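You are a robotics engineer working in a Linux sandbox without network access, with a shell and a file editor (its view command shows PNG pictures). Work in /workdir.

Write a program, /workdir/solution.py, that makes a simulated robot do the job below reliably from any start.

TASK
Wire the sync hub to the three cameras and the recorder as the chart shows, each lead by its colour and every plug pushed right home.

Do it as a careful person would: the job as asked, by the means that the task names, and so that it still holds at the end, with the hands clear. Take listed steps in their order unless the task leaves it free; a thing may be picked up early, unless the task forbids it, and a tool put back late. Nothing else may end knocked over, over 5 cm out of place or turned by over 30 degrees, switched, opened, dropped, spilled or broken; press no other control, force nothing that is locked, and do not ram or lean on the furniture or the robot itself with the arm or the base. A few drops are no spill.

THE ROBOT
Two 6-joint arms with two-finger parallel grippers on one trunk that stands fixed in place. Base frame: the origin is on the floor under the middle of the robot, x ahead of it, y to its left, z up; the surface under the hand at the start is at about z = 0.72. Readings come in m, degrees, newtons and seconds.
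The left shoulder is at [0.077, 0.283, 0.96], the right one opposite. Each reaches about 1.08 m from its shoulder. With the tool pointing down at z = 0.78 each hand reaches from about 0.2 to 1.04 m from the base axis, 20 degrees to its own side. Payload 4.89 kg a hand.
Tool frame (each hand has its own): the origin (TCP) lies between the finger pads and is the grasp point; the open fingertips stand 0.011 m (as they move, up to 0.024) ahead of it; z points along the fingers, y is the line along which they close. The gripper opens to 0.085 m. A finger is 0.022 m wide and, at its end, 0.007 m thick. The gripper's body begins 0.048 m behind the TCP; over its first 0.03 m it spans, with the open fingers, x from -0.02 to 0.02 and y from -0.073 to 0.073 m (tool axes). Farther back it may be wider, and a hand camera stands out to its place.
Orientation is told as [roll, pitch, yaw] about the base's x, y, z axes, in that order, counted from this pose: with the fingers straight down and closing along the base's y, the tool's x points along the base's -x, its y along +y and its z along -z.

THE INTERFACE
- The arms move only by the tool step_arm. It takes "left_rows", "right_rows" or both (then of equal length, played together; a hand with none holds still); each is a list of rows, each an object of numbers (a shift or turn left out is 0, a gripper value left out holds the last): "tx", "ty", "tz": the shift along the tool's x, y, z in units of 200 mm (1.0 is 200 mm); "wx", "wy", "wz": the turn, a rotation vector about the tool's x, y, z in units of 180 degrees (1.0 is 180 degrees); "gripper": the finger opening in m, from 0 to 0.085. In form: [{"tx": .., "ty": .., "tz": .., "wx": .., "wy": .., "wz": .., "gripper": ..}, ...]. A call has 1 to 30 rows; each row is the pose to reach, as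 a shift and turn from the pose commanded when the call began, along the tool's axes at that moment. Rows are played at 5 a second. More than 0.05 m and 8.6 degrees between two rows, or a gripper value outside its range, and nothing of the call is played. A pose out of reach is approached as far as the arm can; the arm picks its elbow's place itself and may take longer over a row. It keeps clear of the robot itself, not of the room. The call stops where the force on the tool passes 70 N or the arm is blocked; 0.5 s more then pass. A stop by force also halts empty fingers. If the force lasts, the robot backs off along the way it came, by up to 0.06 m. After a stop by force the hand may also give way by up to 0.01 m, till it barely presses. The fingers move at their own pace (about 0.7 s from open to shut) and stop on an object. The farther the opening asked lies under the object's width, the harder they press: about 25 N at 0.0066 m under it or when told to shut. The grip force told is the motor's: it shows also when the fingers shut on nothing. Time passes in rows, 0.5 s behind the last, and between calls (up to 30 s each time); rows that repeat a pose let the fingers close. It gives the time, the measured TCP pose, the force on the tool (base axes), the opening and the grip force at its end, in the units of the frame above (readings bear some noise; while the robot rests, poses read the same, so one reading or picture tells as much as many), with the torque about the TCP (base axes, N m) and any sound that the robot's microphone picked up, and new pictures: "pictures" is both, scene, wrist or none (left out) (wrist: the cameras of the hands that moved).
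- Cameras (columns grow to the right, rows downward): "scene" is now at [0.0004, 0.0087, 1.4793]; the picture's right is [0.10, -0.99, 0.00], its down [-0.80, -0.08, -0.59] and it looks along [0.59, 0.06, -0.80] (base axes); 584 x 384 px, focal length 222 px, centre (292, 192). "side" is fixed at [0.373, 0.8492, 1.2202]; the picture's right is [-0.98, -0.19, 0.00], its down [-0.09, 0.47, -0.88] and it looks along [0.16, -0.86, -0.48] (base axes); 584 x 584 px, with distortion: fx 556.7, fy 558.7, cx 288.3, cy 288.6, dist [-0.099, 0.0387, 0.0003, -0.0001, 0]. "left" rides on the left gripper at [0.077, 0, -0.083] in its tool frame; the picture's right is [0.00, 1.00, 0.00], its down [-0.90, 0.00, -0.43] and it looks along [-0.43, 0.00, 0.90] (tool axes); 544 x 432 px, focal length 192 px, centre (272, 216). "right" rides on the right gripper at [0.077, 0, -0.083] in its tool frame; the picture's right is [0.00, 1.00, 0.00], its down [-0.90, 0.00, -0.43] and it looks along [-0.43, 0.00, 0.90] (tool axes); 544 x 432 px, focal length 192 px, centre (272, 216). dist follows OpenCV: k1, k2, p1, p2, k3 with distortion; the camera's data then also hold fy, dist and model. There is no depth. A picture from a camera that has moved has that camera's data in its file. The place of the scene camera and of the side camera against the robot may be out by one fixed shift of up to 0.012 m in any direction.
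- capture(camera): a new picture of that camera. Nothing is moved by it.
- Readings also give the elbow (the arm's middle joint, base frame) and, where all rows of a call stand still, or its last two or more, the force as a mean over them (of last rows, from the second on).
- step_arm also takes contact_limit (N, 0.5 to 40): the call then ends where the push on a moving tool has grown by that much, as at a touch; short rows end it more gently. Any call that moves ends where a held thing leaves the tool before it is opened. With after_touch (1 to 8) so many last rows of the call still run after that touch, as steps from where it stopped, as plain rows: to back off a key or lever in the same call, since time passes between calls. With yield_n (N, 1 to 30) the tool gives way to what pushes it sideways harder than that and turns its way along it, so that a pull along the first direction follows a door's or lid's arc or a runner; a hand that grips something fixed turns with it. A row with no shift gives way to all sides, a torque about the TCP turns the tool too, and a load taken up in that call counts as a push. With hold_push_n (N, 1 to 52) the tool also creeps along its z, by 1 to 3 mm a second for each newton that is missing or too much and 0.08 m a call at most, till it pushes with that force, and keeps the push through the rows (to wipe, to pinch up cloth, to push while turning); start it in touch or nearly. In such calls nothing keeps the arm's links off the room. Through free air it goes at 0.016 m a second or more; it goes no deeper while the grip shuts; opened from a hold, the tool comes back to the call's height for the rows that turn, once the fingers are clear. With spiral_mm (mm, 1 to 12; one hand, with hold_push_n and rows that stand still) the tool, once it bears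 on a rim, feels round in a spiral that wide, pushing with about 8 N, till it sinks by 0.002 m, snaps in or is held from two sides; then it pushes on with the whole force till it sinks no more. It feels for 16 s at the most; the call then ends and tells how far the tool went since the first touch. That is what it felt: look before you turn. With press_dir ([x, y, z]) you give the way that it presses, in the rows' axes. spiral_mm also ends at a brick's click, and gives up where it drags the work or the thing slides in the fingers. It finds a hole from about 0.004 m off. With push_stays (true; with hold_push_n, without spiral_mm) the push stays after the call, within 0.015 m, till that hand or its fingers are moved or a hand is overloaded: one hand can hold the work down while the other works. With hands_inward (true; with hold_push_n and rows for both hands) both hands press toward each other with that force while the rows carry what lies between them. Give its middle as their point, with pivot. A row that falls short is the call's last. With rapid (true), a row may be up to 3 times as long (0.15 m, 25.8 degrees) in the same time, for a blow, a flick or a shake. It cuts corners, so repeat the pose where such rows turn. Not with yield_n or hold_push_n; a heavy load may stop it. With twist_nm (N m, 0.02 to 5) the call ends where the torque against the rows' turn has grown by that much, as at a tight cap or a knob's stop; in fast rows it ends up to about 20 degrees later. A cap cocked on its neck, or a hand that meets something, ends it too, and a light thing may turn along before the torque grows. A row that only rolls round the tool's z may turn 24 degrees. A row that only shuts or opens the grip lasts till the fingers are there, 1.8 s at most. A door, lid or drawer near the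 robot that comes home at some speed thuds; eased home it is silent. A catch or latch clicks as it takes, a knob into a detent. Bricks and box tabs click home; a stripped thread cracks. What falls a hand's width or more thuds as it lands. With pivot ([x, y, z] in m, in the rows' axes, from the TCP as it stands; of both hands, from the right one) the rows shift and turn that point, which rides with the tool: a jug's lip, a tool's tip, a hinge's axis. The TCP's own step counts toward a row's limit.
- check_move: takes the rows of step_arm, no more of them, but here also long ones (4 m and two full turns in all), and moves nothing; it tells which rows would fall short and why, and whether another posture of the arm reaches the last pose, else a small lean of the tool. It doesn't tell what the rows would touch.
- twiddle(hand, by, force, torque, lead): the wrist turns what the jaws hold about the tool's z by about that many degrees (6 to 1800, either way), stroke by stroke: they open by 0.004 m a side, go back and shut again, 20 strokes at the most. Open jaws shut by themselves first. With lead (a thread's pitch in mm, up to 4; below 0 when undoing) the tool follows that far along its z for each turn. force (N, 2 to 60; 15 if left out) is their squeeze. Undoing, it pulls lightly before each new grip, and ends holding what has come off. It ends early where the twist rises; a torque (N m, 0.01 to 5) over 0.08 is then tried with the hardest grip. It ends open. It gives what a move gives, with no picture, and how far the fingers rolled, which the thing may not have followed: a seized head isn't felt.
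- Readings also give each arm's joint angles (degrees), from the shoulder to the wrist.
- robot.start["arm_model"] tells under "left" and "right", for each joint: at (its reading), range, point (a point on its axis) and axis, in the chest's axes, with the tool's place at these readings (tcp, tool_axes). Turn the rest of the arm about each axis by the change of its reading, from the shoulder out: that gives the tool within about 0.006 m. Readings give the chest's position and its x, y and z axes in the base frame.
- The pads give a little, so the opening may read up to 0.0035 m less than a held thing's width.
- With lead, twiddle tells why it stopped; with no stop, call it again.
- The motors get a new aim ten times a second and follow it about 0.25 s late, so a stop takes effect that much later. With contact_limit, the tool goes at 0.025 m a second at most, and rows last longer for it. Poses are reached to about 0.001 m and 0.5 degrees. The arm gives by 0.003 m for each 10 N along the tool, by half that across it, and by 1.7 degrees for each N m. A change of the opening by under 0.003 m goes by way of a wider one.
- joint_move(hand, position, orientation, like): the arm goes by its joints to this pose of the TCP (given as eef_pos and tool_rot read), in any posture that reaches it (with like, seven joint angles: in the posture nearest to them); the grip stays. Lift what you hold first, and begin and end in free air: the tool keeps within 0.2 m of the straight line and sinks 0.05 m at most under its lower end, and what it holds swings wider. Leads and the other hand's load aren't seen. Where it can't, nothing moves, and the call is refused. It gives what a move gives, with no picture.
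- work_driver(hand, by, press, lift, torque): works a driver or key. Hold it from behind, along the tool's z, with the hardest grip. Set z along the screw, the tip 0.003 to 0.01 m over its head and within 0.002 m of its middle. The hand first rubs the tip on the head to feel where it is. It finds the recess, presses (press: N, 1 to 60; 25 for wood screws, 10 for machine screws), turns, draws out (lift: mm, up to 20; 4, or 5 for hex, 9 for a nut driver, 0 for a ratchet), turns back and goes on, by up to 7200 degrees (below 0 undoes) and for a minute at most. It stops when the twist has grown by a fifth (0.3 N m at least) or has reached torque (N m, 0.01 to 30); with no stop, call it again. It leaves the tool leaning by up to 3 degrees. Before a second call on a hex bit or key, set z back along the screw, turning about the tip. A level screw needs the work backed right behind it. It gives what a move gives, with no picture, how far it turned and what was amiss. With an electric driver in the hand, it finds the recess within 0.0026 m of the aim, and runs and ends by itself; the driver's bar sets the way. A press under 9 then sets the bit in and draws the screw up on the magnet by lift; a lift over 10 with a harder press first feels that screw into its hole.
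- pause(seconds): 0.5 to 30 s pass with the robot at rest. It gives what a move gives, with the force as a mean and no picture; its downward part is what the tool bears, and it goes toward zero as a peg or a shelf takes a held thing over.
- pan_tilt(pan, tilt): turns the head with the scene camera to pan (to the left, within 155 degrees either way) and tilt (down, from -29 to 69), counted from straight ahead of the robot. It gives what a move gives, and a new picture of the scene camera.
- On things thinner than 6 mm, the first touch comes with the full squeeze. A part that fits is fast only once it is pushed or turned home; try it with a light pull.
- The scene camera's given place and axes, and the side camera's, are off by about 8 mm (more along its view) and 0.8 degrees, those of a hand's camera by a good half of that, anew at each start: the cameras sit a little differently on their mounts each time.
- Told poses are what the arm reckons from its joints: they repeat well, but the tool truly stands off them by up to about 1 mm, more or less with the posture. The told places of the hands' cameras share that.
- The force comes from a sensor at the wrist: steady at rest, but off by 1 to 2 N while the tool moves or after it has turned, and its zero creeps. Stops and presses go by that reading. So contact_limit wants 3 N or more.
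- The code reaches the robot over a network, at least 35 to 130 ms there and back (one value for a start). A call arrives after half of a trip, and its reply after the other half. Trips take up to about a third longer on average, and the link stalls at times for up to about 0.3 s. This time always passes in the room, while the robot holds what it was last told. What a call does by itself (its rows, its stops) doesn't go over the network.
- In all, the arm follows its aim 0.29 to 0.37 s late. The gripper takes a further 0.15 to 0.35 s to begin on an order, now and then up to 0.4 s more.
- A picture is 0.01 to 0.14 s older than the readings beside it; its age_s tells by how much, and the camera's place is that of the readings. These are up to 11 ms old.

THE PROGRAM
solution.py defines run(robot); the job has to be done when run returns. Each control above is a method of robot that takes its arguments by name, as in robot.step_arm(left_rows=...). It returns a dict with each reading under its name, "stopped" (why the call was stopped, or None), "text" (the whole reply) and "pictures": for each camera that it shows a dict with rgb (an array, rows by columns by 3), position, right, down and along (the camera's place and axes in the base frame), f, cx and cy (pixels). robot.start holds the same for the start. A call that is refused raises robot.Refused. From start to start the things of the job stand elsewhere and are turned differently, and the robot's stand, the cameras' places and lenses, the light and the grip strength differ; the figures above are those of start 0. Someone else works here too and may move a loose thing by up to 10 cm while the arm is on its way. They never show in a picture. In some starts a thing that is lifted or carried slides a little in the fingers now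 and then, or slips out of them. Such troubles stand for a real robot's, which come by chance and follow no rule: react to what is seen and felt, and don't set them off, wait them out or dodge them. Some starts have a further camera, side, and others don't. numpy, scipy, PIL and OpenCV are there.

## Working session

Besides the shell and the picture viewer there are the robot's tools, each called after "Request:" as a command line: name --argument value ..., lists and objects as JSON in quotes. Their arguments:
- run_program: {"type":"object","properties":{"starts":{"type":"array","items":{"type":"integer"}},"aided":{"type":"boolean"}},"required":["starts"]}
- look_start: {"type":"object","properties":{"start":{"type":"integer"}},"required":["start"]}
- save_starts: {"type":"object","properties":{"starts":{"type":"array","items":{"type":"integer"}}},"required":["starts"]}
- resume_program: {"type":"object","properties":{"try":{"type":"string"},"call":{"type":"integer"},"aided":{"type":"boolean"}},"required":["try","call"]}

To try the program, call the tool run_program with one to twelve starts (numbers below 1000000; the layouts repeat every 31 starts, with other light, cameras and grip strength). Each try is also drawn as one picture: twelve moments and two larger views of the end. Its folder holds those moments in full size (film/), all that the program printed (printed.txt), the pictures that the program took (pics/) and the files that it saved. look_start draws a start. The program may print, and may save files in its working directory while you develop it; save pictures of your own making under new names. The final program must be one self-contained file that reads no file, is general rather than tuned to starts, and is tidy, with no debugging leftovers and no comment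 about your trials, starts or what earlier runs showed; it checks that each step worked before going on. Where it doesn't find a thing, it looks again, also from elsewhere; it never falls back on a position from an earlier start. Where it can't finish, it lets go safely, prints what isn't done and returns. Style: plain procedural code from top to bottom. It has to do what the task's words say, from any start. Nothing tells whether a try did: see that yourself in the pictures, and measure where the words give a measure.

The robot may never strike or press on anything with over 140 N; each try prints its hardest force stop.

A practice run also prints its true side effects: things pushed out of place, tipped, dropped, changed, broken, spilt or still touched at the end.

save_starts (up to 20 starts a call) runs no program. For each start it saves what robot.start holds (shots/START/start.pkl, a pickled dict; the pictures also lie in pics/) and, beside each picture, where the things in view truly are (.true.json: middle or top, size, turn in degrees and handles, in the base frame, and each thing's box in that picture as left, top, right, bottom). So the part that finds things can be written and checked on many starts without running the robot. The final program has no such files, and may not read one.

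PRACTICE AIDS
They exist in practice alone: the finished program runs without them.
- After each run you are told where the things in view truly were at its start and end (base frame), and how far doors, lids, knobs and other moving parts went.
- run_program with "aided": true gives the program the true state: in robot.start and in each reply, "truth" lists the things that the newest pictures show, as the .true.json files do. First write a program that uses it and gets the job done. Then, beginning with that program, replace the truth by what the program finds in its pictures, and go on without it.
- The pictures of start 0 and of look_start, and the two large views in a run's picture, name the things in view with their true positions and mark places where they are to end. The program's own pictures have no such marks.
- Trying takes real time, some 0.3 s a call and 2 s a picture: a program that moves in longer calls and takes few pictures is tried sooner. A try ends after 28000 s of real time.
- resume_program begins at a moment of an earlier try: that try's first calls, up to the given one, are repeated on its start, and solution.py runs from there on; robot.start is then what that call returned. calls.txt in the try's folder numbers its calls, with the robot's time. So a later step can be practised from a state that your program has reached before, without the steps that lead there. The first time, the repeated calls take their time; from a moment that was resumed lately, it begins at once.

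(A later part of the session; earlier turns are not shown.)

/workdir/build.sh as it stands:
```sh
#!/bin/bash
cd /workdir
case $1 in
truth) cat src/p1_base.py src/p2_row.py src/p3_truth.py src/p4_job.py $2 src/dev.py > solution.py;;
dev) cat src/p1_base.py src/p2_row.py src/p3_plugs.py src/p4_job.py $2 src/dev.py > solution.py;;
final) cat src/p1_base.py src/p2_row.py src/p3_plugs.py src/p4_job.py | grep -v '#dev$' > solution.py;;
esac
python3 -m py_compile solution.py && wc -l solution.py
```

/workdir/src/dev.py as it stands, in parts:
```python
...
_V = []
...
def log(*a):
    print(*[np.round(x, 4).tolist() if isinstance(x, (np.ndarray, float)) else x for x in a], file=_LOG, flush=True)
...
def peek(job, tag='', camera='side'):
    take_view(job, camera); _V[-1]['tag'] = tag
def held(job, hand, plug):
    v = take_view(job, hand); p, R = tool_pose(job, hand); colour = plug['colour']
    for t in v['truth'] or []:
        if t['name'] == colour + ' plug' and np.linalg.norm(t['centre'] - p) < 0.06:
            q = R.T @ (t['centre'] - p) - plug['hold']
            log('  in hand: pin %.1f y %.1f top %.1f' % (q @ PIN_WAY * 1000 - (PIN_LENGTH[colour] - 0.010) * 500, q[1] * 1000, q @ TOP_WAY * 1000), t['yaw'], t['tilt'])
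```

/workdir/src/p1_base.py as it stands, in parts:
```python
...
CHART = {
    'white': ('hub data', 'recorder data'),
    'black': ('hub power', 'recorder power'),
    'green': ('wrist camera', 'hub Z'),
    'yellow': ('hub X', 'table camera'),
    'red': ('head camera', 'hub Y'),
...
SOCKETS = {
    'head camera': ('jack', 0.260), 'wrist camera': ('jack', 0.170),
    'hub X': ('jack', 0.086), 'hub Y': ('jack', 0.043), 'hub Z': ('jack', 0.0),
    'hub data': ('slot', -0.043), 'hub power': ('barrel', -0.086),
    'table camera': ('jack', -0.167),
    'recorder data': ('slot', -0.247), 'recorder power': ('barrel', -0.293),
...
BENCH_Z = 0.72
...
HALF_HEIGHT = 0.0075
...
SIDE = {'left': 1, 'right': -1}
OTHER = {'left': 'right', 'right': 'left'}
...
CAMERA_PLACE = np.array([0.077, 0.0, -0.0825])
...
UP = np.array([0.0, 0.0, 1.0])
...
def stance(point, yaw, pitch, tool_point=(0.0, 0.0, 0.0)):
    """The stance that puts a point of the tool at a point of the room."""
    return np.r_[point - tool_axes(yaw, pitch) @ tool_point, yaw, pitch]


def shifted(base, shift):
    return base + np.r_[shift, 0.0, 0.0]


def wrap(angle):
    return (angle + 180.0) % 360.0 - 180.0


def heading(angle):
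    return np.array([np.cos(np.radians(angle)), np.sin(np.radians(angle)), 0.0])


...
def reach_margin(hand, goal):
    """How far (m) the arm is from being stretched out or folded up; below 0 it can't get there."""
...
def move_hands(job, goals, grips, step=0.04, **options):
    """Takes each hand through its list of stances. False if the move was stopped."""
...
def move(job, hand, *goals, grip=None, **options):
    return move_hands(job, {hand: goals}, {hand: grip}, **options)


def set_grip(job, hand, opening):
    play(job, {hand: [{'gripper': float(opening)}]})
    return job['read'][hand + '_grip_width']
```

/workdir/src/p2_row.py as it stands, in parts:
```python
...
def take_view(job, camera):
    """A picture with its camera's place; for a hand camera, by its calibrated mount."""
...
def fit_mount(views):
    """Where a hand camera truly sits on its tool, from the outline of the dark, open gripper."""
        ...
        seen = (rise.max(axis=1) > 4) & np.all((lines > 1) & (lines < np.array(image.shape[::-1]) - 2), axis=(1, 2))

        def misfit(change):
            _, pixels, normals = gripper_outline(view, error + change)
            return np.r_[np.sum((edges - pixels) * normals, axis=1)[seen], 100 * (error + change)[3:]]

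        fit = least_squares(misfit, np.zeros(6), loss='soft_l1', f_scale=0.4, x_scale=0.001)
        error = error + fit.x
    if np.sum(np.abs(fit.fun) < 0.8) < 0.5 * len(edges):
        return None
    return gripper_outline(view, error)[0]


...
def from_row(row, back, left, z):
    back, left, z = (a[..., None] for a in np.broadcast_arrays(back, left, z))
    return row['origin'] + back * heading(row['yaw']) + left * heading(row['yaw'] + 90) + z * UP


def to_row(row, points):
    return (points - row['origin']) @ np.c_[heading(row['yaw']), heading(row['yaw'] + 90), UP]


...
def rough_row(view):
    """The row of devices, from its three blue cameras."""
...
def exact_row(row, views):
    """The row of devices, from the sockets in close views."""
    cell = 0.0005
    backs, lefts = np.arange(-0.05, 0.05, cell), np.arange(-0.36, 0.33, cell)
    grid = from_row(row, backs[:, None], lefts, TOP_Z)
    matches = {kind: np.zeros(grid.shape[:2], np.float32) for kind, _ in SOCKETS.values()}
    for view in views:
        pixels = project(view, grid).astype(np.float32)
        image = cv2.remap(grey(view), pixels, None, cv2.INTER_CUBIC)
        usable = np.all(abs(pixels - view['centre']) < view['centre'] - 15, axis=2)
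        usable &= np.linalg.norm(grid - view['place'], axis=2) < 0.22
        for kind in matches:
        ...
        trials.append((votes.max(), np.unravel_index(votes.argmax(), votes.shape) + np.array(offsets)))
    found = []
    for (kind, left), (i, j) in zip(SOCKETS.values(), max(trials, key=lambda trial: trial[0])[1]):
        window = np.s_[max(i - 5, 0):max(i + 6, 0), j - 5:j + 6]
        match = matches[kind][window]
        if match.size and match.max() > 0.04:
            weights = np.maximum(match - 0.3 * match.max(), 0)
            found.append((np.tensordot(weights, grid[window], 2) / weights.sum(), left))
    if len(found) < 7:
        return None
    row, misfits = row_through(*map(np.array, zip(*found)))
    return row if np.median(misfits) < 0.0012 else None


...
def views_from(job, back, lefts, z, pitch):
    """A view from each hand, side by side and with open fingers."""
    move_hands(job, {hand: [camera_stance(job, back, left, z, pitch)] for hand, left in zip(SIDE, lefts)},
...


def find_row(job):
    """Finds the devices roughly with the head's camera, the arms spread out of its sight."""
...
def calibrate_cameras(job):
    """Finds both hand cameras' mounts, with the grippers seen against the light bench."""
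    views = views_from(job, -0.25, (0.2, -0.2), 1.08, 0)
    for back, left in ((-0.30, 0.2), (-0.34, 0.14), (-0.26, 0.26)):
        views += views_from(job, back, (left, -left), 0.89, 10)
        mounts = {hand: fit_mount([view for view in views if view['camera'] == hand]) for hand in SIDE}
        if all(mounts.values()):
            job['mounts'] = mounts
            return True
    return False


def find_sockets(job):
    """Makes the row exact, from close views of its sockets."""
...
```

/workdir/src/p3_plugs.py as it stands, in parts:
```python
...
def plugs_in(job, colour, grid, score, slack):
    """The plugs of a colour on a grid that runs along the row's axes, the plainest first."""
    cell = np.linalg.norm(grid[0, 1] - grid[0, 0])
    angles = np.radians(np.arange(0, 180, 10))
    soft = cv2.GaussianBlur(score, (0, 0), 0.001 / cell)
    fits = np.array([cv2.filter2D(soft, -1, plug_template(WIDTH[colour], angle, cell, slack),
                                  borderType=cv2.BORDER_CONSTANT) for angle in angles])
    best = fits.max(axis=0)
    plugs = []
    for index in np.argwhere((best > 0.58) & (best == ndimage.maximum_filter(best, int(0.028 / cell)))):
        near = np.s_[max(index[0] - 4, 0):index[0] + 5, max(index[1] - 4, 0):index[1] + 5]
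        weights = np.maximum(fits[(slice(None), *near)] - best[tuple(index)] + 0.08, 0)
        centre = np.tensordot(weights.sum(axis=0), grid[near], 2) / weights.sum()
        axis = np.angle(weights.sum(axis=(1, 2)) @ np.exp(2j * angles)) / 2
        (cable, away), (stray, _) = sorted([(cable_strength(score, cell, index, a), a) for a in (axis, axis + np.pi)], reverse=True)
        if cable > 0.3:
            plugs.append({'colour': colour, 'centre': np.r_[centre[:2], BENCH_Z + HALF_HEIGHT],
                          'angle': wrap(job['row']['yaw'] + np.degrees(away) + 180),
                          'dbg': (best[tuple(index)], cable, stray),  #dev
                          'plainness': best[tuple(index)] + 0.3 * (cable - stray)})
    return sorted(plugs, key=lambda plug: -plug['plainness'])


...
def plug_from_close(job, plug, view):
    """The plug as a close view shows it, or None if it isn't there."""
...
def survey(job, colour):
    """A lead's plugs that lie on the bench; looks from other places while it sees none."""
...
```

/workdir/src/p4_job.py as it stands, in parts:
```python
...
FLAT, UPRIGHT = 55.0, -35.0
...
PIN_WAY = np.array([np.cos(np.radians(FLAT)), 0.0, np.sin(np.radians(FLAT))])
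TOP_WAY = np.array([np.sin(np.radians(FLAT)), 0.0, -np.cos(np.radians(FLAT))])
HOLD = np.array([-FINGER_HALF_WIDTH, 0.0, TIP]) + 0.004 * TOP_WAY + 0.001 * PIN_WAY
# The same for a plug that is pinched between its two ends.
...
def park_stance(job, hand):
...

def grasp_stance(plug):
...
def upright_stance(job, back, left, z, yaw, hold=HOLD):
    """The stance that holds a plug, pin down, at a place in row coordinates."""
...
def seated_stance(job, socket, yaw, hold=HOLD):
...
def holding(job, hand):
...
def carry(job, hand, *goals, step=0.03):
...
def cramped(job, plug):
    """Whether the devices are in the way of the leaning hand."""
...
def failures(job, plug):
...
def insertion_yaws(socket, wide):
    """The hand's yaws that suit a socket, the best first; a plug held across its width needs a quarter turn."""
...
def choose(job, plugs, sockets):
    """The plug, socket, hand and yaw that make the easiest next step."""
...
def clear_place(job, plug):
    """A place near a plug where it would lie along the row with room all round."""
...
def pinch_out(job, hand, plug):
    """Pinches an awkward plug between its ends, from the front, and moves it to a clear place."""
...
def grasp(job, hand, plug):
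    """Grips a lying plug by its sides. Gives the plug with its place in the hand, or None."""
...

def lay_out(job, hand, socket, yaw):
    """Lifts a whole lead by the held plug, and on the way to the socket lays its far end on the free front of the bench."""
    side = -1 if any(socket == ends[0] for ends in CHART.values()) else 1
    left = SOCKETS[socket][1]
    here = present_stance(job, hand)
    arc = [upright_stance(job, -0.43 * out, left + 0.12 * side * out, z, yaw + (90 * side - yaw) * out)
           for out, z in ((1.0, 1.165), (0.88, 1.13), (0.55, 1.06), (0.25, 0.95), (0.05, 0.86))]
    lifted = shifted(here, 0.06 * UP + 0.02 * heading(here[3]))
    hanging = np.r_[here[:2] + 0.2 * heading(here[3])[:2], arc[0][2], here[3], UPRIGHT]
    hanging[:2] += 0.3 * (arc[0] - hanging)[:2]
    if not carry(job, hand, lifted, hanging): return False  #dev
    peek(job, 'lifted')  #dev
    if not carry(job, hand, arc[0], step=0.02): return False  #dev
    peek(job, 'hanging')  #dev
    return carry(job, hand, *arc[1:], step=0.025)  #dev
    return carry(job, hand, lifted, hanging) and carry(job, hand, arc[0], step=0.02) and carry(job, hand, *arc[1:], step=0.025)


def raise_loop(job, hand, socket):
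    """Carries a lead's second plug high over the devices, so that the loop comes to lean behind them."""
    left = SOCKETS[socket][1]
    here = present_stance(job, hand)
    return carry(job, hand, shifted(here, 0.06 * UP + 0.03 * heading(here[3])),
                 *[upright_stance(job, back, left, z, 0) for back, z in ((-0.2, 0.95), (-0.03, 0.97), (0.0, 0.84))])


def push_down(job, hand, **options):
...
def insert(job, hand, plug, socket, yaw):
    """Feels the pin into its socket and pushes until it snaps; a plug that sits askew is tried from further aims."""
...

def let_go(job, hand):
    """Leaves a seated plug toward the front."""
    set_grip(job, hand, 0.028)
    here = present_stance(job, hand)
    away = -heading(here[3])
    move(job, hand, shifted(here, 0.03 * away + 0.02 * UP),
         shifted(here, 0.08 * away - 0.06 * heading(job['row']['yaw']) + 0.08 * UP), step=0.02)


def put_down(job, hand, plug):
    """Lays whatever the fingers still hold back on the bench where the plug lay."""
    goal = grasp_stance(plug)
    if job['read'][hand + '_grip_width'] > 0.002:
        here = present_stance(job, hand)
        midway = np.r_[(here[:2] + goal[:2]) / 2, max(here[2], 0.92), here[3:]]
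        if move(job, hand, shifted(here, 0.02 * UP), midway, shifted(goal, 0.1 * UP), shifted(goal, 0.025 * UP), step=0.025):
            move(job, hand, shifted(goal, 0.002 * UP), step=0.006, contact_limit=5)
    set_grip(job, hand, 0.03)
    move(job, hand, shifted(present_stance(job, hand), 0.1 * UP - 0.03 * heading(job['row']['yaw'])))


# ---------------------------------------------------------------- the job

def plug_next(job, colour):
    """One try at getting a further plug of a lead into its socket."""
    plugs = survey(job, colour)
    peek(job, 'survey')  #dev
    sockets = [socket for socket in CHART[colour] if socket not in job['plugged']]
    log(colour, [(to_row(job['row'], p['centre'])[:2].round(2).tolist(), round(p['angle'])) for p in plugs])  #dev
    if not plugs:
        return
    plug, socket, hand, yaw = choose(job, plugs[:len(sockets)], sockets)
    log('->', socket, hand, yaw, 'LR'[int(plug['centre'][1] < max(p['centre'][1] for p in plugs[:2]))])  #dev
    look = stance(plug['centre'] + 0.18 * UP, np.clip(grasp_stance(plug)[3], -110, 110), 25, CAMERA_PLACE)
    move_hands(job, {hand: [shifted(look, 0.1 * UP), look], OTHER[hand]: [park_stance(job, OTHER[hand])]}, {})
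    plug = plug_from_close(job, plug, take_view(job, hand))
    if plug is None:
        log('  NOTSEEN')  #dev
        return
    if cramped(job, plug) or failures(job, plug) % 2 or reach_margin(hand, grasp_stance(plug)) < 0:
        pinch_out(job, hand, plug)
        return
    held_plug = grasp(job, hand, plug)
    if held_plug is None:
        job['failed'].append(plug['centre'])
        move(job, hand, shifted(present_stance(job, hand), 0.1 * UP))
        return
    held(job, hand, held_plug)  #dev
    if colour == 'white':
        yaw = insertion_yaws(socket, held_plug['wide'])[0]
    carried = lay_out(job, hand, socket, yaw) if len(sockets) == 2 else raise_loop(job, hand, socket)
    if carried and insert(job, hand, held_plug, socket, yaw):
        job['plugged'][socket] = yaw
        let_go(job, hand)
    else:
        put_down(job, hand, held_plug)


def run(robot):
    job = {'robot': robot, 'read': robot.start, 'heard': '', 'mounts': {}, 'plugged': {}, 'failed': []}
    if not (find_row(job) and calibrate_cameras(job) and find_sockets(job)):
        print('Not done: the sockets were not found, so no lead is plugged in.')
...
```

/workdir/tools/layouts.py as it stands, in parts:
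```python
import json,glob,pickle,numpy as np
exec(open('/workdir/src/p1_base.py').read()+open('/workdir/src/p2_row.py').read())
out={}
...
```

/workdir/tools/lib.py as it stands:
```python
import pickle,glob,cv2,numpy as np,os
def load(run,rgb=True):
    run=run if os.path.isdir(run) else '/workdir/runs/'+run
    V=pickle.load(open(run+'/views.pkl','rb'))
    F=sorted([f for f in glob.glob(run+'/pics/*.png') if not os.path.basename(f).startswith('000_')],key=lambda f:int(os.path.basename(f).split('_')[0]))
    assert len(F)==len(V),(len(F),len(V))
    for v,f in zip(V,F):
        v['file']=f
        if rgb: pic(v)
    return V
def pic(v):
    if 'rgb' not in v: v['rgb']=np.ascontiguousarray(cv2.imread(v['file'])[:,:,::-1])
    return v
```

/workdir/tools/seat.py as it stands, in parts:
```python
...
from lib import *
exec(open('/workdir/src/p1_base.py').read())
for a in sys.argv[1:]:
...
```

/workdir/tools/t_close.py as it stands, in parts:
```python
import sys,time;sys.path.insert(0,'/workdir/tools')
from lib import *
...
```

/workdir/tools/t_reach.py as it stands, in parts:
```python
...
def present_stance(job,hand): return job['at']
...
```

```bash
cd /workdir
cat runs/010_start38/log.txt | cut -c1-150 | tail -22; python3 tools/brief.py '010_start31' '010_start59'; python3 tools/show.py 010_start38 4 0.6 0 1 2 3 4 5 6 7 8 9 10 11
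```

```text
  #6 t11 views_from<calibrate_cameras l [588.6, -95.9, 795.4] [0.1, 10.1, -0.8] F[0.3, -0.5, -0.2] w85.3 r [581.4, -495.8, 796.0] [-0.2, 10.1, -0.8] F
  #7 view 3 left views_from<calibrate_cameras
  #8 view 4 right views_from<calibrate_cameras
  #9 t15 views_from<find_sockets l [823.1, -37.4, 831.3] [0.0, -15.2, -0.8] F[-1.4, -0.2, 0.5] w85.3 r [819.5, -379.1, 830.9] [0.2, -15.1, -1.0] F[0.2
  #10 view 5 left views_from<find_sockets
  #11 view 6 right views_from<find_sockets
  #12 t17 views_from<find_sockets l [820.2, -181.9, 829.9] [0.0, -15.1, -0.7] F[-1.2, 0.2, 1.7] w85.3 r [817.1, -538.4, 830.0] [0.0, -14.9, -0.9] F[0.
  #13 view 7 left views_from<find_sockets
  #14 view 8 right views_from<find_sockets
  #15 t19 views_from<find_sockets l [838.0, -7.9, 829.8] [-0.1, -15.1, -0.7] F[-1.0, -0.8, 0.9] w85.3 r [833.1, -348.3, 829.5] [-0.2, -15.0, -0.4] F[-
  #16 view 9 left views_from<find_sockets
  #17 view 10 right views_from<find_sockets
  #18 t22 views_from<find_sockets l [836.0, -163.0, 830.1] [0.0, -15.1, -0.8] F[-0.9, 0.1, 1.1] w85.3 r [830.7, -509.2, 830.1] [0.0, -15.0, -0.9] F[0.
  #19 view 11 left views_from<find_sockets
  #20 view 12 right views_from<find_sockets
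  #21 t24 views_from<find_sockets l [806.8, -68.1, 830.0] [-0.1, -15.1, -0.7] F[-0.4, -0.4, 0.7] w85.3 r [803.6, -407.7, 830.2] [-0.2, -15.1, -0.9] F[
  #22 view 13 left views_from<find_sockets
  #23 view 14 right views_from<find_sockets
  #24 t26 views_from<find_sockets l [805.5, -198.2, 830.9] [0.0, -15.1, -0.8] F[-1.4, -0.1, 0.6] w85.3 r [801.2, -568.1, 829.7] [0.4, -14.8, -0.6] F[0
  #25 view 15 left views_from<find_sockets
  #26 view 16 right views_from<find_sockets
cpu 2.0798
== 010_start31
white [([-.26,.24],95),([-.21,-.25],-84)] -> recorder data right 90.0 Rv11#18 |close [[-0.0, -1.0], 0] |h -1.6 0.7 0.3 -174.0 90 |h -2.1 -0.0 -0.6 180.0 1 |snap [0.1, -1.5, -3.3]
white [([-.33,-.16],-175)] -> hub data left -90.0 Lv21#43 |close [[-2.0, -0.0], 0] |h -3.0 -0.1 2.3 107.0 90 |h -3.0 0.4 2.3 1.0 1 |snap [1.6, 0.2, -3.9]
black [([-.05,.33],79),([-.13,-.14],-114)] -> recorder power right 30.0 Rv29#64 |pinch 0.03 [-0.18, -0.12]
black [([-.05,.34],80),([-.16,-.13],-93)] -> recorder power right 30.0 Rv33#76 |close [[-1.0, -1.0], -3] |h 0.5 0.5 0.2 170.0 90 |h -0.2 0.8 -0.2 119.0 1 |snap [-2.3, -0.1, -0.5]
black [([-.31,-.11],166)] -> hub power right 0.0 Lv43#100 |close [[-0.0, -0.0], 0] |h 1.2 -0.2 0.5 -49.0 90 |h 0.8 0.1 -0.6 0.0 1 |snap [-1.8, 0.4, -0.7]
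green [([-.14,.16],17),([-.15,-.22],-54)] -> wrist camera left -30.0 Lv51#121 |close [[1.0, -1.0], 0] |h -0.1 -0.8 0.5 -134.0 90 |h 0.9 0.6 0.5 149.0 1 |snap [-1.0, 1.3, -0.3]
green [([-.31,.09],-172)] -> hub Z left 0.0 Lv61#145 |close [[0.0, -0.0], 0] |h 0.8 0.9 0.4 -76.0 90 |h 0.6 0.4 -0.1 -179.0 1 |snap [-1.3, 0.0, -0.1]
yellow [([-.05,.13],82),([-.13,-.35],-97)] -> table camera right 30.0 Rv69#166 |close [[-0.0, -0.0], 1] |h -0.0 0.0 0.5 170.0 90 |h -1.0 0.5 0.2 120.0 1 |snap [-0.6, -0.1, -1.4]
yellow [([-.33,.01],158)] -> hub X left 0.0 Lv79#190 |close [[-1.0, 1.0], 0] |h -1.1 0.5 0.4 33.0 90 |h -1.0 0.2 0.3 0.0 0 |snap [-1.2, 0.0, -1.5]
red [([-.28,.16],91),([-.28,-.33],-93)] -> head camera left -30.0 Lv87#211 |close [[-0.0, 1.0], 0] |h -0.3 -0.6 -0.6 0.0 90 |h 0.0 0.1 -0.2 60.0 1 |snap [-0.8, 1.4, -1.5]
red [([-.33,.15],-174)] -> hub Y left 0.0 Lv97#235 |close [[-1.0, -0.0], 0] |h -0.2 0.1 0.3 -75.0 90 |h -0.6 0.3 -0.4 -179.0 1 |snap [-0.8, -0.1, -1.5]
cpu 9.8324
== 010_start59
white [([-.19,-.22],-89),([-.19,.28],91)] -> recorder data right 90.0 Rv11#18 |close [[-1.0, 0.0], 2] |h -1.4 0.2 0.6 -179.0 90 |h -1.4 -0.3 -0.3 -180.0 1 |snap [0.3, -1.1, -2.6]
white [([-.35,-.16],-175)] -> hub data left -90.0 Lv21#43 |close [[-3.0, -0.0], 0] |h -3.7 -0.5 2.4 76.0 90 |h -4.8 -0.1 2.1 0.0 0 |snap [1.1, 0.0, -4.0]
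black [([-.09,.32],82),([-.12,-.17],-95)] -> recorder power right 30.0 Rv29#64 |close [[-1.0, -0.0], 2] |h 0.2 -0.0 0.4 176.0 90 |h -0.0 0.3 -0.5 121.0 1 |snap [-2.7, -0.6, -0.3]
black [([-.33,-.15],165)] -> hub power right 0.0 Lv39#88 |close [[-0.0, 0.0], -1] |h 1.7 -0.2 0.3 -104.0 90 |h 0.9 0.3 -1.1 0.0 0 |snap [-1.9, 0.1, 0.5]
green [([-.05,.19],77),([-.05,-.3],-83)] -> wrist camera left -30.0 Lv47#109 |pinch 0.03 [-0.14, 0.19]
green [([-.05,-.3],-84),([-.12,.19],95)] -> wrist camera left -30.0 Lv51#121 |close [[-0.0, 1.0], 0] |h -0.4 -0.2 0.4 5.0 90 |h -1.2 0.5 -0.9 59.0 0 |snap [-1.1, 2.0, -1.6]
green [([-.32,.06],-174)] -> hub Z left 0.0 Lv61#145 |close [[-0.0, 0.0], 0] |h 0.3 -0.4 0.4 106.0 90 |h 0.6 0.2 -0.1 180.0 1 |snap [-1.6, -0.5, -0.7]
yellow [([-.18,.16],87),([-.15,-.33],-85)] -> table camera right 30.0 Rv69#166 |close [[-0.0, -1.0], 0] |h 0.1 0.3 0.4 -177.0 90 |h -0.6 0.1 -0.7 120.0 1 |snap [-1.1, -0.7, -1.3]
yellow [([-.33,-.02],170)] -> hub X left 0.0 Lv79#190 |close [[-1.0, -0.0], 0] |h -0.0 -0.5 0.5 100.0 90 |h -0.6 -0.3 0.2 0.0 1 |snap [-1.3, 0.3, -1.4]
red [([-.3,.11],101),([-.22,-.38],-80)] -> head camera left -30.0 Rv87#211 |close [[-0.0, -1.0], 0] |h 0.5 0.1 0.6 -170.0 90 |h 0.2 0.4 -0.4 61.0 1 |snap [-0.5, 0.9, -0.4]
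red [([-.33,.15],-172)] -> hub Y left 0.0 Lv97#236 |close [[-1.0, -0.0], 0] |h -0.1 -0.4 0.4 95.0 90 |h -0.3 -0.2 0.0 180.0 0 |snap [-1.1, 0.3, -1.7]
cpu 9.921
```

View /workdir/v/a.png

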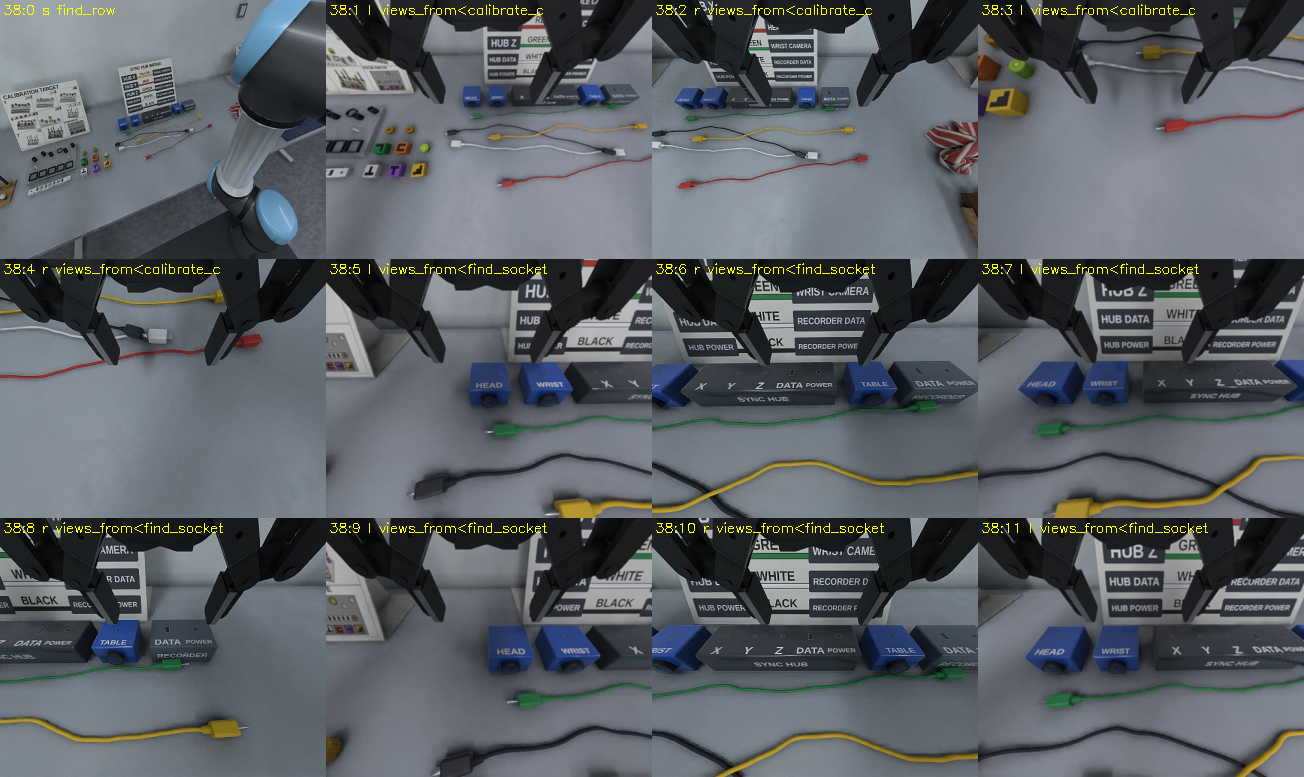

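```bash
cd /workdir && cat > tools/t_cal.py <<'E'
import sys;sys.path.insert(0,'/workdir/tools')
from lib import *
src=open('/workdir/src/p1_base.py').read()+open('/workdir/src/p2_row.py').read()
src=src.replace("    if len(found) < 7:","    G['found']=found\n    if len(found) < 7:").replace("    if np.sum(np.abs(fit.fun) < 0.8)","    G['err']=error;G['fun']=fit.fun;G['edges']=edges;G['seen']=seen\n    if np.sum(np.abs(fit.fun) < 0.8)")
G={};exec(src)
np.set_printoptions(suppress=True,precision=1,linewidth=200)
for a in sys.argv[1:]:
 for run in sorted(glob.glob('/workdir/runs/'+a)):
  V=load(run,False);M={}
  print(run[14:])
  for h in SIDE:
    M[h]=fit_mount([pic(v) for v in V[:5] if v['camera']==h])
    print('  ',h,G['err'][:3]*1000,np.degrees(G['err'][3:]),'inl',np.sum(abs(G['fun'])<0.8),'rms %.2f'%np.median(abs(G['fun'])))
  W=[dict(pic(v),place=v['tool'][0]+v['tool'][1]@M[v['camera']]['place'],axes=v['tool'][1]@M[v['camera']]['axes']) for v in V if 'find_sock' in v['tag']]
  for name,w in (('all4',W[:4]),('left',W[0::2]),('right',W[1::2])):
    r=exact_row(W[0]['row'],w); o=W[0]['row']['origin']; o=np.array([0.717+0.05*round((o[0]-0.71)/0.05),0.05*round(o[1]/0.05),0])
    print('  ',name,r and (r['origin']-o)[:2]*1000,' '.join('%d:%.1f,%.1f'%(l*1000,*((p-o-[0,l,0])[:2]*1000)) for p,l in G['found']))
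E
python3 tools/t_cal.py '010_*'
```

```text
010_start31
   left [0.7 1.4 2. ] [-0.2  0.  -0.1] inl 113 rms 0.10
   right [ 2.8 -0.5 -2.4] [-0.3  0.2 -0.1] inl 115 rms 0.11
   all4 [-0.1 -0.3] 260:-0.1,-0.5 170:0.0,-0.5 86:0.2,-0.4 43:-0.1,-0.5 0:-0.0,-0.4 -43:-0.0,-0.3 -86:-0.1,-0.0 -167:-0.2,-0.4 -247:-0.3,-0.2 -293:-0.3,-0.1
   left None 260:-0.1,-0.5 170:0.0,-0.5 86:0.2,-0.4 43:0.2,-0.3 0:0.2,-0.4 -43:0.1,-0.3
   right [-0.3 -0.3] 43:-0.4,-0.8 0:-0.3,-0.5 -43:-0.2,-0.2 -86:-0.1,-0.0 -167:-0.2,-0.4 -247:-0.3,-0.2 -293:-0.3,-0.1
010_start38
   left [-1.4 -3.3  2.8] [ 0.1 -0.1 -0. ] inl 112 rms 0.15
   right [-2.  -1.2  4.6] [-0.1  0.4 -0.2] inl 114 rms 0.14
   all4 None 260:49.9,0.3 170:49.9,0.1 86:49.9,-0.1 43:49.9,0.1 0:49.8,0.2
   left None 260:49.6,0.0 170:49.8,0.0 86:49.7,0.1 43:49.6,0.2
   right None 0:50.1,42.9 -86:46.6,43.0
010_start52
   left [ 2.1 -0.1  5.5] [-0.1 -0.4  0.2] inl 115 rms 0.13
   right [-1.9 -2.2 -2.1] [-0.1  0.2 -0.4] inl 115 rms 0.08
   all4 [ 0.  -0.2] 260:-0.4,-0.1 170:-0.4,-0.2 86:-0.6,-0.1 43:-0.3,-0.1 0:0.1,0.0 -43:0.4,0.1 -86:0.3,0.1 -167:0.8,-0.2 -247:0.6,-0.6 -293:0.5,-0.7
   left None 260:-0.4,-0.1 170:-0.4,-0.2 86:-0.6,-0.1 43:-0.6,-0.1 0:-0.5,-0.1
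   right [ 0.6 -0.2] 43:0.6,-0.1 0:0.7,0.1 -43:0.4,0.1 -86:0.3,0.1 -167:0.8,-0.2 -247:0.6,-0.6 -293:0.5,-0.7
010_start59
   left [-1.5  1.3  1.7] [-0.2 -0.2  0.1] inl 115 rms 0.13
   right [-2.3  4.6  6.8] [-0.3  0.1  0.4] inl 113 rms 0.18
   all4 [-0.4  0. ] 260:-0.5,0.2 170:-0.4,0.1 86:-0.5,-0.1 43:-0.5,-0.1 0:-0.4,0.1 -43:-0.3,0.3 -86:-0.6,0.3 -167:-0.5,-0.2 -247:-0.4,-0.3 -293:-0.2,-0.1
   left None 260:-0.5,0.2 170:-0.4,0.1 86:-0.5,-0.1 43:-0.3,0.2 0:-0.2,0.3 -43:-0.2,0.5
   right [-0.7 -0.1] 43:-0.7,-0.4 0:-0.6,-0.1 -43:-0.6,0.1 -86:-0.6,0.3 -167:-0.5,-0.2 -247:-0.4,-0.3 -293:-0.2,-0.1
```

```bash
cd /workdir && cat > /tmp/t.py <<'E'
import sys;sys.path.insert(0,'/workdir/tools')
from lib import *
exec(open('/workdir/src/p1_base.py').read()+open('/workdir/src/p2_row.py').read())
L=pickle.load(open('/workdir/shots/layouts.pkl','rb'))
for run in sorted(glob.glob('/workdir/runs/010*')+glob.glob('/workdir/runs/00[78]*')):
  try: V=load(run,False)
  except Exception: continue
  o=L[int(run.split('start')[1])%31]['o']
  print(run[14:],[ (r:=rough_row(pic(v))) and (((r['origin']-o)[:2]*1000).round().tolist(),round(float(r['yaw']),1)) for v in V[:3]])
E
python3 /tmp/t.py
```

```text
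007_start12 [([-2.0, -6.0], 0.2), ([-14.0, 4.0], -0.2), None]
007_start16 [([-15.0, 19.0], -1.1), ([-17.0, 3.0], -0.5), None]
007_start21 [([-5.0, -2.0], -0.4), ([-8.0, -1.0], -0.4), None]
007_start5 [([-6.0, -5.0], -0.4), ([-1.0, -5.0], -0.5), None]
008_start0 [([14.0, 18.0], 0.4), ([-7.0, 3.0], 0.4), None]
008_start16 [([-15.0, 19.0], -1.1), ([-16.0, 3.0], -0.4), None]
008_start18 [([1.0, 14.0], 1.2), ([-11.0, -3.0], -0.6), None]
008_start21 [([-5.0, -2.0], -0.4), ([-7.0, -1.0], -0.3), None]
008_start7 [([-20.0, 9.0], 0.5), ([-9.0, 1.0], 0.8), None]
010_start31 [([10.0, -10.0], -0.4), ([-12.0, -0.0], -0.4), None]
010_start38 [([-43.0, 2.0], -0.7), ([-4.0, 4.0], -0.3), None]
010_start52 [([-29.0, 4.0], 0.3), ([-9.0, 2.0], 0.0), None]
010_start59 [([-10.0, -0.0], -1.0), ([-12.0, 4.0], 0.2), None]
```

```bash
cd /workdir && python3 - <<'E'
s=open('src/p2_row.py').read()
s=s.replace("np.arange(-0.05, 0.05, cell), np.arange(-0.36, 0.33, cell)","np.arange(-0.05, 0.08, cell), np.arange(-0.36, 0.33, cell)")
s=s.replace("""    views = views_from(job, -0.25, (0.2, -0.2), 1.08, 0)
""","""    views = views_from(job, -0.25, (0.2, -0.2), 1.08, 0)
    job['row'] = rough_row(views[0]) or job['row']
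""")
open('src/p2_row.py','w').write(s)
s=open('src/p3_plugs.py').read()
s=s.replace("""        if cable > 0.3:
            plugs.append({'colour': colour, 'centre': np.r_[centre[:2], BENCH_Z + HALF_HEIGHT],
                          'angle': wrap(job['row']['yaw'] + np.degrees(away) + 180),
""","""        angle = wrap(job['row']['yaw'] + np.degrees(away) + 180)
        if colour == 'white':
            centre -= 0.002 * heading(angle)  # Its broad, bright blade passes for part of the body.
        if cable > 0.3:
            plugs.append({'colour': colour, 'centre': np.r_[centre[:2], BENCH_Z + HALF_HEIGHT], 'angle': angle,
""")
open('src/p3_plugs.py','w').write(s)

s=open('src/p4_job.py').read()
s=s.replace("0.004 * TOP_WAY + 0.001 * PIN_WAY","0.004 * TOP_WAY + 0.003 * PIN_WAY")
a=s.index("def lay_out"); b=s.index("def raise_loop")
s=s[:a]+'''def lay_out(job, hand, socket, yaw):
    """Lifts a whole lead by the held plug and, on the way to the socket, lays its far end on the free front of the bench."""
    side = -1 if any(socket == ends[0] for ends in CHART.values()) else 1
    arc = [upright_stance(job, -0.43 * out, SOCKETS[socket][1] + 0.12 * side * out, z, yaw + (90 * side - yaw) * out)
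           for out, z in ((1.0, 1.165), (0.88, 1.13), (0.55, 1.06), (0.25, 0.95), (0.05, 0.86))]
    here = present_stance(job, hand)
    lifted = shifted(here, 0.06 * UP + 0.02 * heading(here[3]))
    back, left, _ = to_row(job['row'], 0.7 * here[:3] + 0.3 * arc[0][:3] + 0.14 * heading(here[3]))
    hanging = stance(from_row(job['row'], min(back, -0.17), left, arc[0][2]), here[3], UPRIGHT)
    if not carry(job, hand, lifted, hanging): return False  #dev
    peek(job, 'lifted')  #dev
    return carry(job, hand, arc[0], step=0.02) and carry(job, hand, *arc[1:], step=0.025)  #dev
    return carry(job, hand, lifted, hanging) and carry(job, hand, arc[0], step=0.02) and carry(job, hand, *arc[1:], step=0.025)


'''+s[b:]
a=s.index("def let_go"); b=s.index("def put_down")
s=s[:a]+'''def way_out(job, seated):
    """The stances by which a hand leaves a seated plug, toward the front."""
    away = -heading(seated[3])
    return [shifted(seated, 0.03 * away + 0.02 * UP),
            shifted(seated, 0.08 * away - 0.06 * heading(job['row']['yaw']) + 0.08 * UP)]


def let_go(job, hand):
    set_grip(job, hand, 0.028)
    move(job, hand, *way_out(job, present_stance(job, hand)), step=0.02)


def grip_seated(job, socket):
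    """Shuts the better placed hand where a socket's plug should be, and gives that hand."""
    goal = seated_stance(job, socket, job['plugged'][socket])
    hand = max(SIDE, key=lambda hand: reach_margin(hand, goal))
    near, far = way_out(job, goal)
    move(job, OTHER[hand], park_stance(job, OTHER[hand]))
    if move(job, hand, far, near, grip=0.028):
        move(job, hand, goal, step=0.008, contact_limit=8)
    set_grip(job, hand, 0)
    return hand


'''+s[b:]
a=s.index("# ---------------------------------------------------------------- the job")
s=s[:a]+'''# ---------------------------------------------------------------- the job

def deliver(job, hand, plug, socket, yaw):
    """Takes a held plug into its socket, or else lays it down again."""
    second = any(end in job['plugged'] for end in CHART[plug['colour']])
    carried = raise_loop(job, hand, socket) if second else lay_out(job, hand, socket, yaw)
    if carried and insert(job, hand, plug, socket, yaw):
        job['plugged'][socket] = 0.0 if plug['wide'] else yaw
        let_go(job, hand)
    else:
        put_down(job, hand, plug)


def plug_in(job, plugs, sockets):
    """One try at getting one of a lead's lying plugs into one of its free sockets."""
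    plug, socket, hand, yaw = choose(job, plugs, sockets)
    log('->', socket, hand, yaw, 'LR'[int(plug['centre'][1] < max(p['centre'][1] for p in plugs))])  #dev
    look = stance(plug['centre'] + 0.18 * UP, np.clip(grasp_stance(plug)[3], -110, 110), 25, CAMERA_PLACE)
    move_hands(job, {hand: [shifted(look, 0.1 * UP), look], OTHER[hand]: [park_stance(job, OTHER[hand])]}, {})
    seen = plug_from_close(job, plug, take_view(job, hand))
    if seen is None:
        log('  NOTSEEN')  #dev
        job['failed'].append(plug['centre'])
    elif cramped(job, seen) or failures(job, seen) % 2 or reach_margin(hand, grasp_stance(seen)) < 0:
        job['failed'].append(seen['centre'])
        pinch_out(job, hand, seen)
    elif gripped := grasp(job, hand, seen):
        held(job, hand, gripped)  #dev
        yaws = insertion_yaws(socket, gripped['wide'])
        deliver(job, hand, gripped, socket, yaw if yaw in yaws else yaws[0])
    else:
        job['failed'].append(seen['centre'])
        move(job, hand, shifted(present_stance(job, hand), 0.1 * UP))


def lay_anew(job, colour):
    """Unplugs a half-wired lead and lays it out again, to bring its free plug within reach."""
    socket = next(end for end in CHART[colour] if end in job['plugged'])
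    log('  ANEW', socket)  #dev
    hand = grip_seated(job, socket)
    yaw = job['plugged'].pop(socket)
    heard = job['heard']
    if holding(job, hand) and carry(job, hand, shifted(present_stance(job, hand), 0.04 * UP), step=0.004):
        job['heard'] = heard
        left = SOCKETS[socket][1]
        plug = {'colour': colour, 'centre': from_row(job['row'], -0.12, left, BENCH_Z + HALF_HEIGHT),
                'angle': job['row']['yaw'] + np.copysign(90, left), 'hold': HOLD, 'wide': False}
        deliver(job, hand, dict(plug, centre=clear_place(job, plug)), socket, yaw)
    else:
        job['plugged'][socket] = yaw
        let_go(job, hand)
        check_socket(job, socket)


def check_socket(job, socket):
    """Pushes a socket's plug home once more, or notes that the socket is empty."""
    hand = grip_seated(job, socket)
    log('  CHECK', socket, holding(job, hand))  #dev
    if holding(job, hand):
        push_down(job, hand)
    else:
        del job['plugged'][socket]
    let_go(job, hand)


def wire_lead(job, colour):
    """Works on a lead until both its plugs are in, or too many tries have failed."""
    fruitless = 0
    for _ in range(10):
        sockets = [socket for socket in CHART[colour] if socket not in job['plugged']]
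        if not sockets:
            return
        plugs = survey(job, colour)
        peek(job, 'survey')  #dev
        log(colour, [(to_row(job['row'], p['centre'])[:2].round(2).tolist(), round(p['angle'])) for p in plugs])  #dev
        if len(sockets) == 1 and (not plugs or fruitless >= 4):
            lay_anew(job, colour)
            fruitless = 0
        elif plugs:
            plug_in(job, plugs[:len(sockets)], sockets)
            fruitless = 0 if any(socket in job['plugged'] for socket in sockets) else fruitless + 1
        else:
            return


def run(robot):
    job = {'robot': robot, 'read': robot.start, 'heard': '', 'mounts': {}, 'plugged': {}, 'failed': []}
    if not (find_row(job) and calibrate_cameras(job) and find_sockets(job)):
        print('Not done: the sockets were not found, so no lead is plugged in.')
        return
    log('row', job['row'])  #dev
    for colour in 2 * list(CHART):
        wire_lead(job, colour)
        if 'pop' in job['heard']:
            job['heard'] = ''
            for socket in [socket for socket in SOCKETS if socket in job['plugged']]:
                check_socket(job, socket)
    views_from(job, -0.22, (0.17, -0.17), 0.95, -45)  #dev
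    move_hands(job, {hand: [park_stance(job, hand)] for hand in SIDE}, {})
    peek(job, 'end')  #dev
    missing = [socket for socket in SOCKETS if socket not in job['plugged']]
    print('Not plugged in: ' + ', '.join(missing) if missing else 'All five leads are plugged in.')
'''
open('src/p4_job.py','w').write(s)
E
cat > tools/odd.py <<'E'
# odd.py 'run glob': only the unusual steps of each run
import sys,re,glob,subprocess
out=subprocess.run(['python3','/workdir/tools/brief.py']+sys.argv[1:],capture_output=True,text=True).stdout
for l in out.splitlines():
    if l.startswith('=='): print(l); done={}; continue
    if l.startswith('cpu'): continue
    hs=[list(map(float,h)) for h in re.findall(r'\|h (\S+) (\S+) (\S+) \S+ (\d+)',l)]
    c=l.split(' ')[0]; n=l.split('->')[0].count('(')
    odd=re.search('NO|pinch|thud|pop|stop|ANEW|CHECK|Error',l) or '|snap' not in l or any(max(map(abs,h[:3]))>3 for h in hs) or hs and hs[-1][3]>7 or n!=2-done.get(c,0)
    if '|snap' in l and 'ANEW' not in l: done[c]=done.get(c,0)+1
    if odd: print('  ',re.sub(r'\|close \[\[-?[0-2]\.0, -?[0-2]\.0\], -?[0-4]\] ','',l).replace('.0,',',').replace('.0 ',' ').replace('recorder','rec').replace(' camera',''))
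E
./build.sh dev; python3 tools/show.py 010_start31,010_start52,010_start59 3 0.9 -3 -2 -1
```

```text
892 solution.py
```

View /workdir/v/a.png

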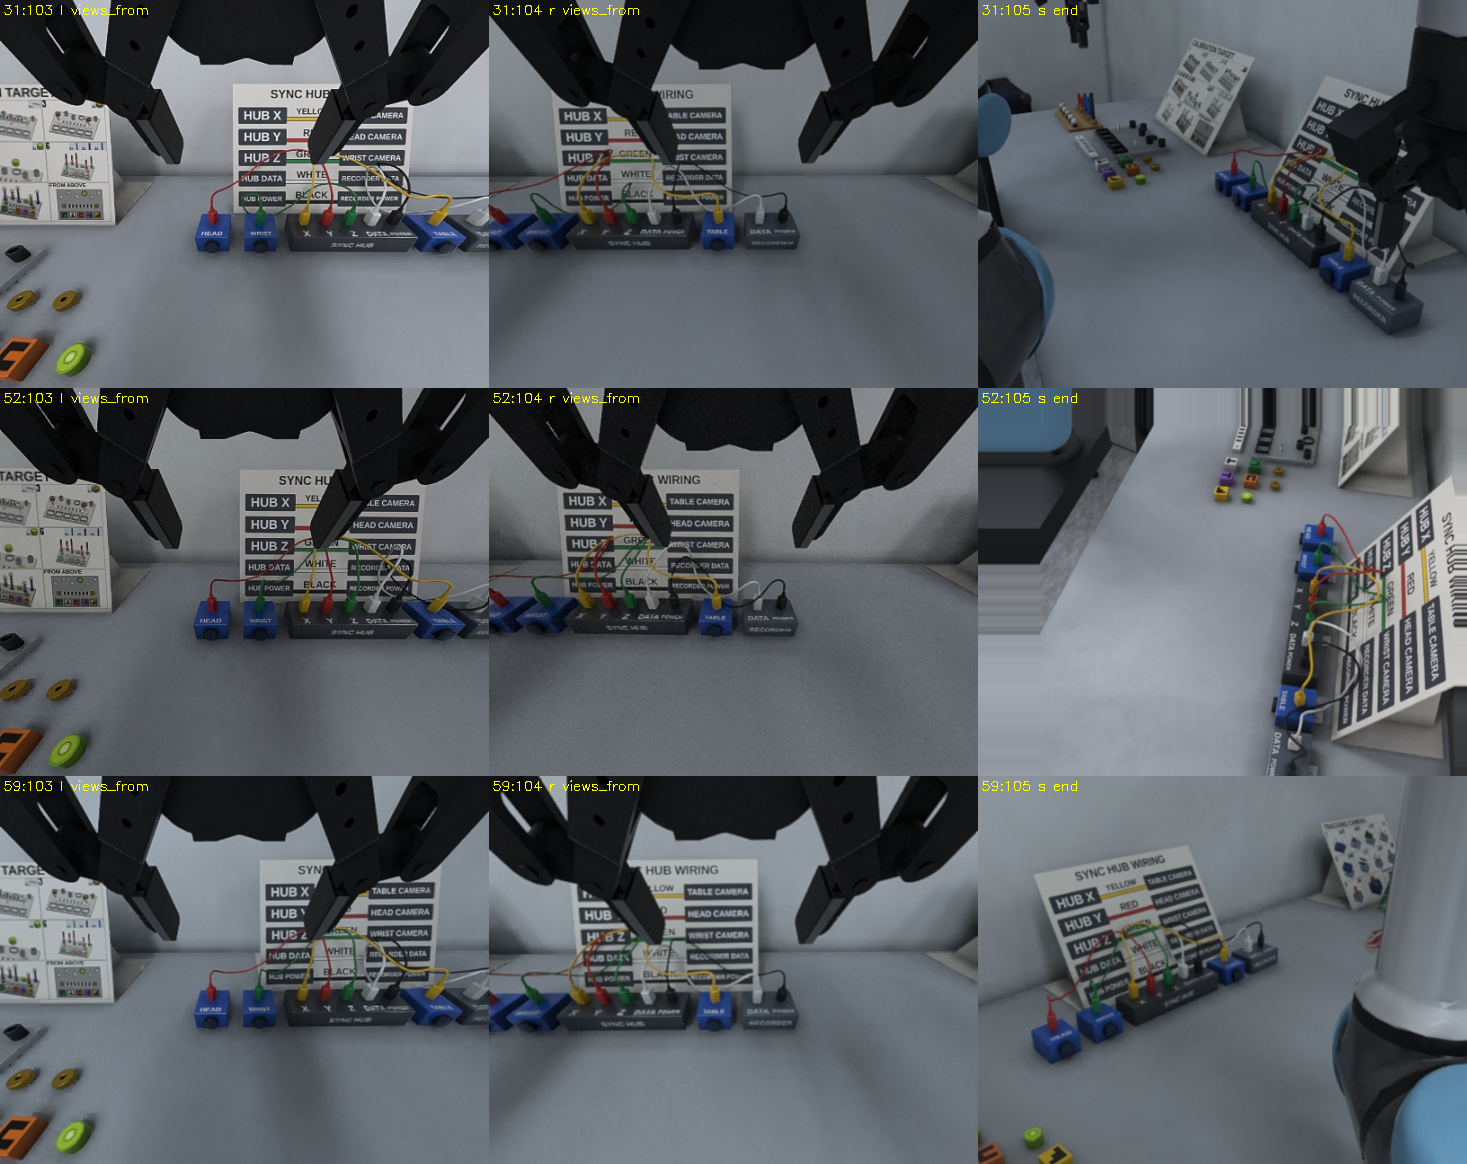

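```bash
cd /workdir && python3 - <<'E'
s=open('src/dev.py').read()
s=s.replace("    take_view(job, camera); _V[-1]['tag'] = tag","    take_view(job, camera if camera in job['robot'].start['pictures'] else 'scene'); _V[-1]['tag'] = tag")
open('src/dev.py','w').write(s)
E
./build.sh dev
```

```text
892 solution.py
```

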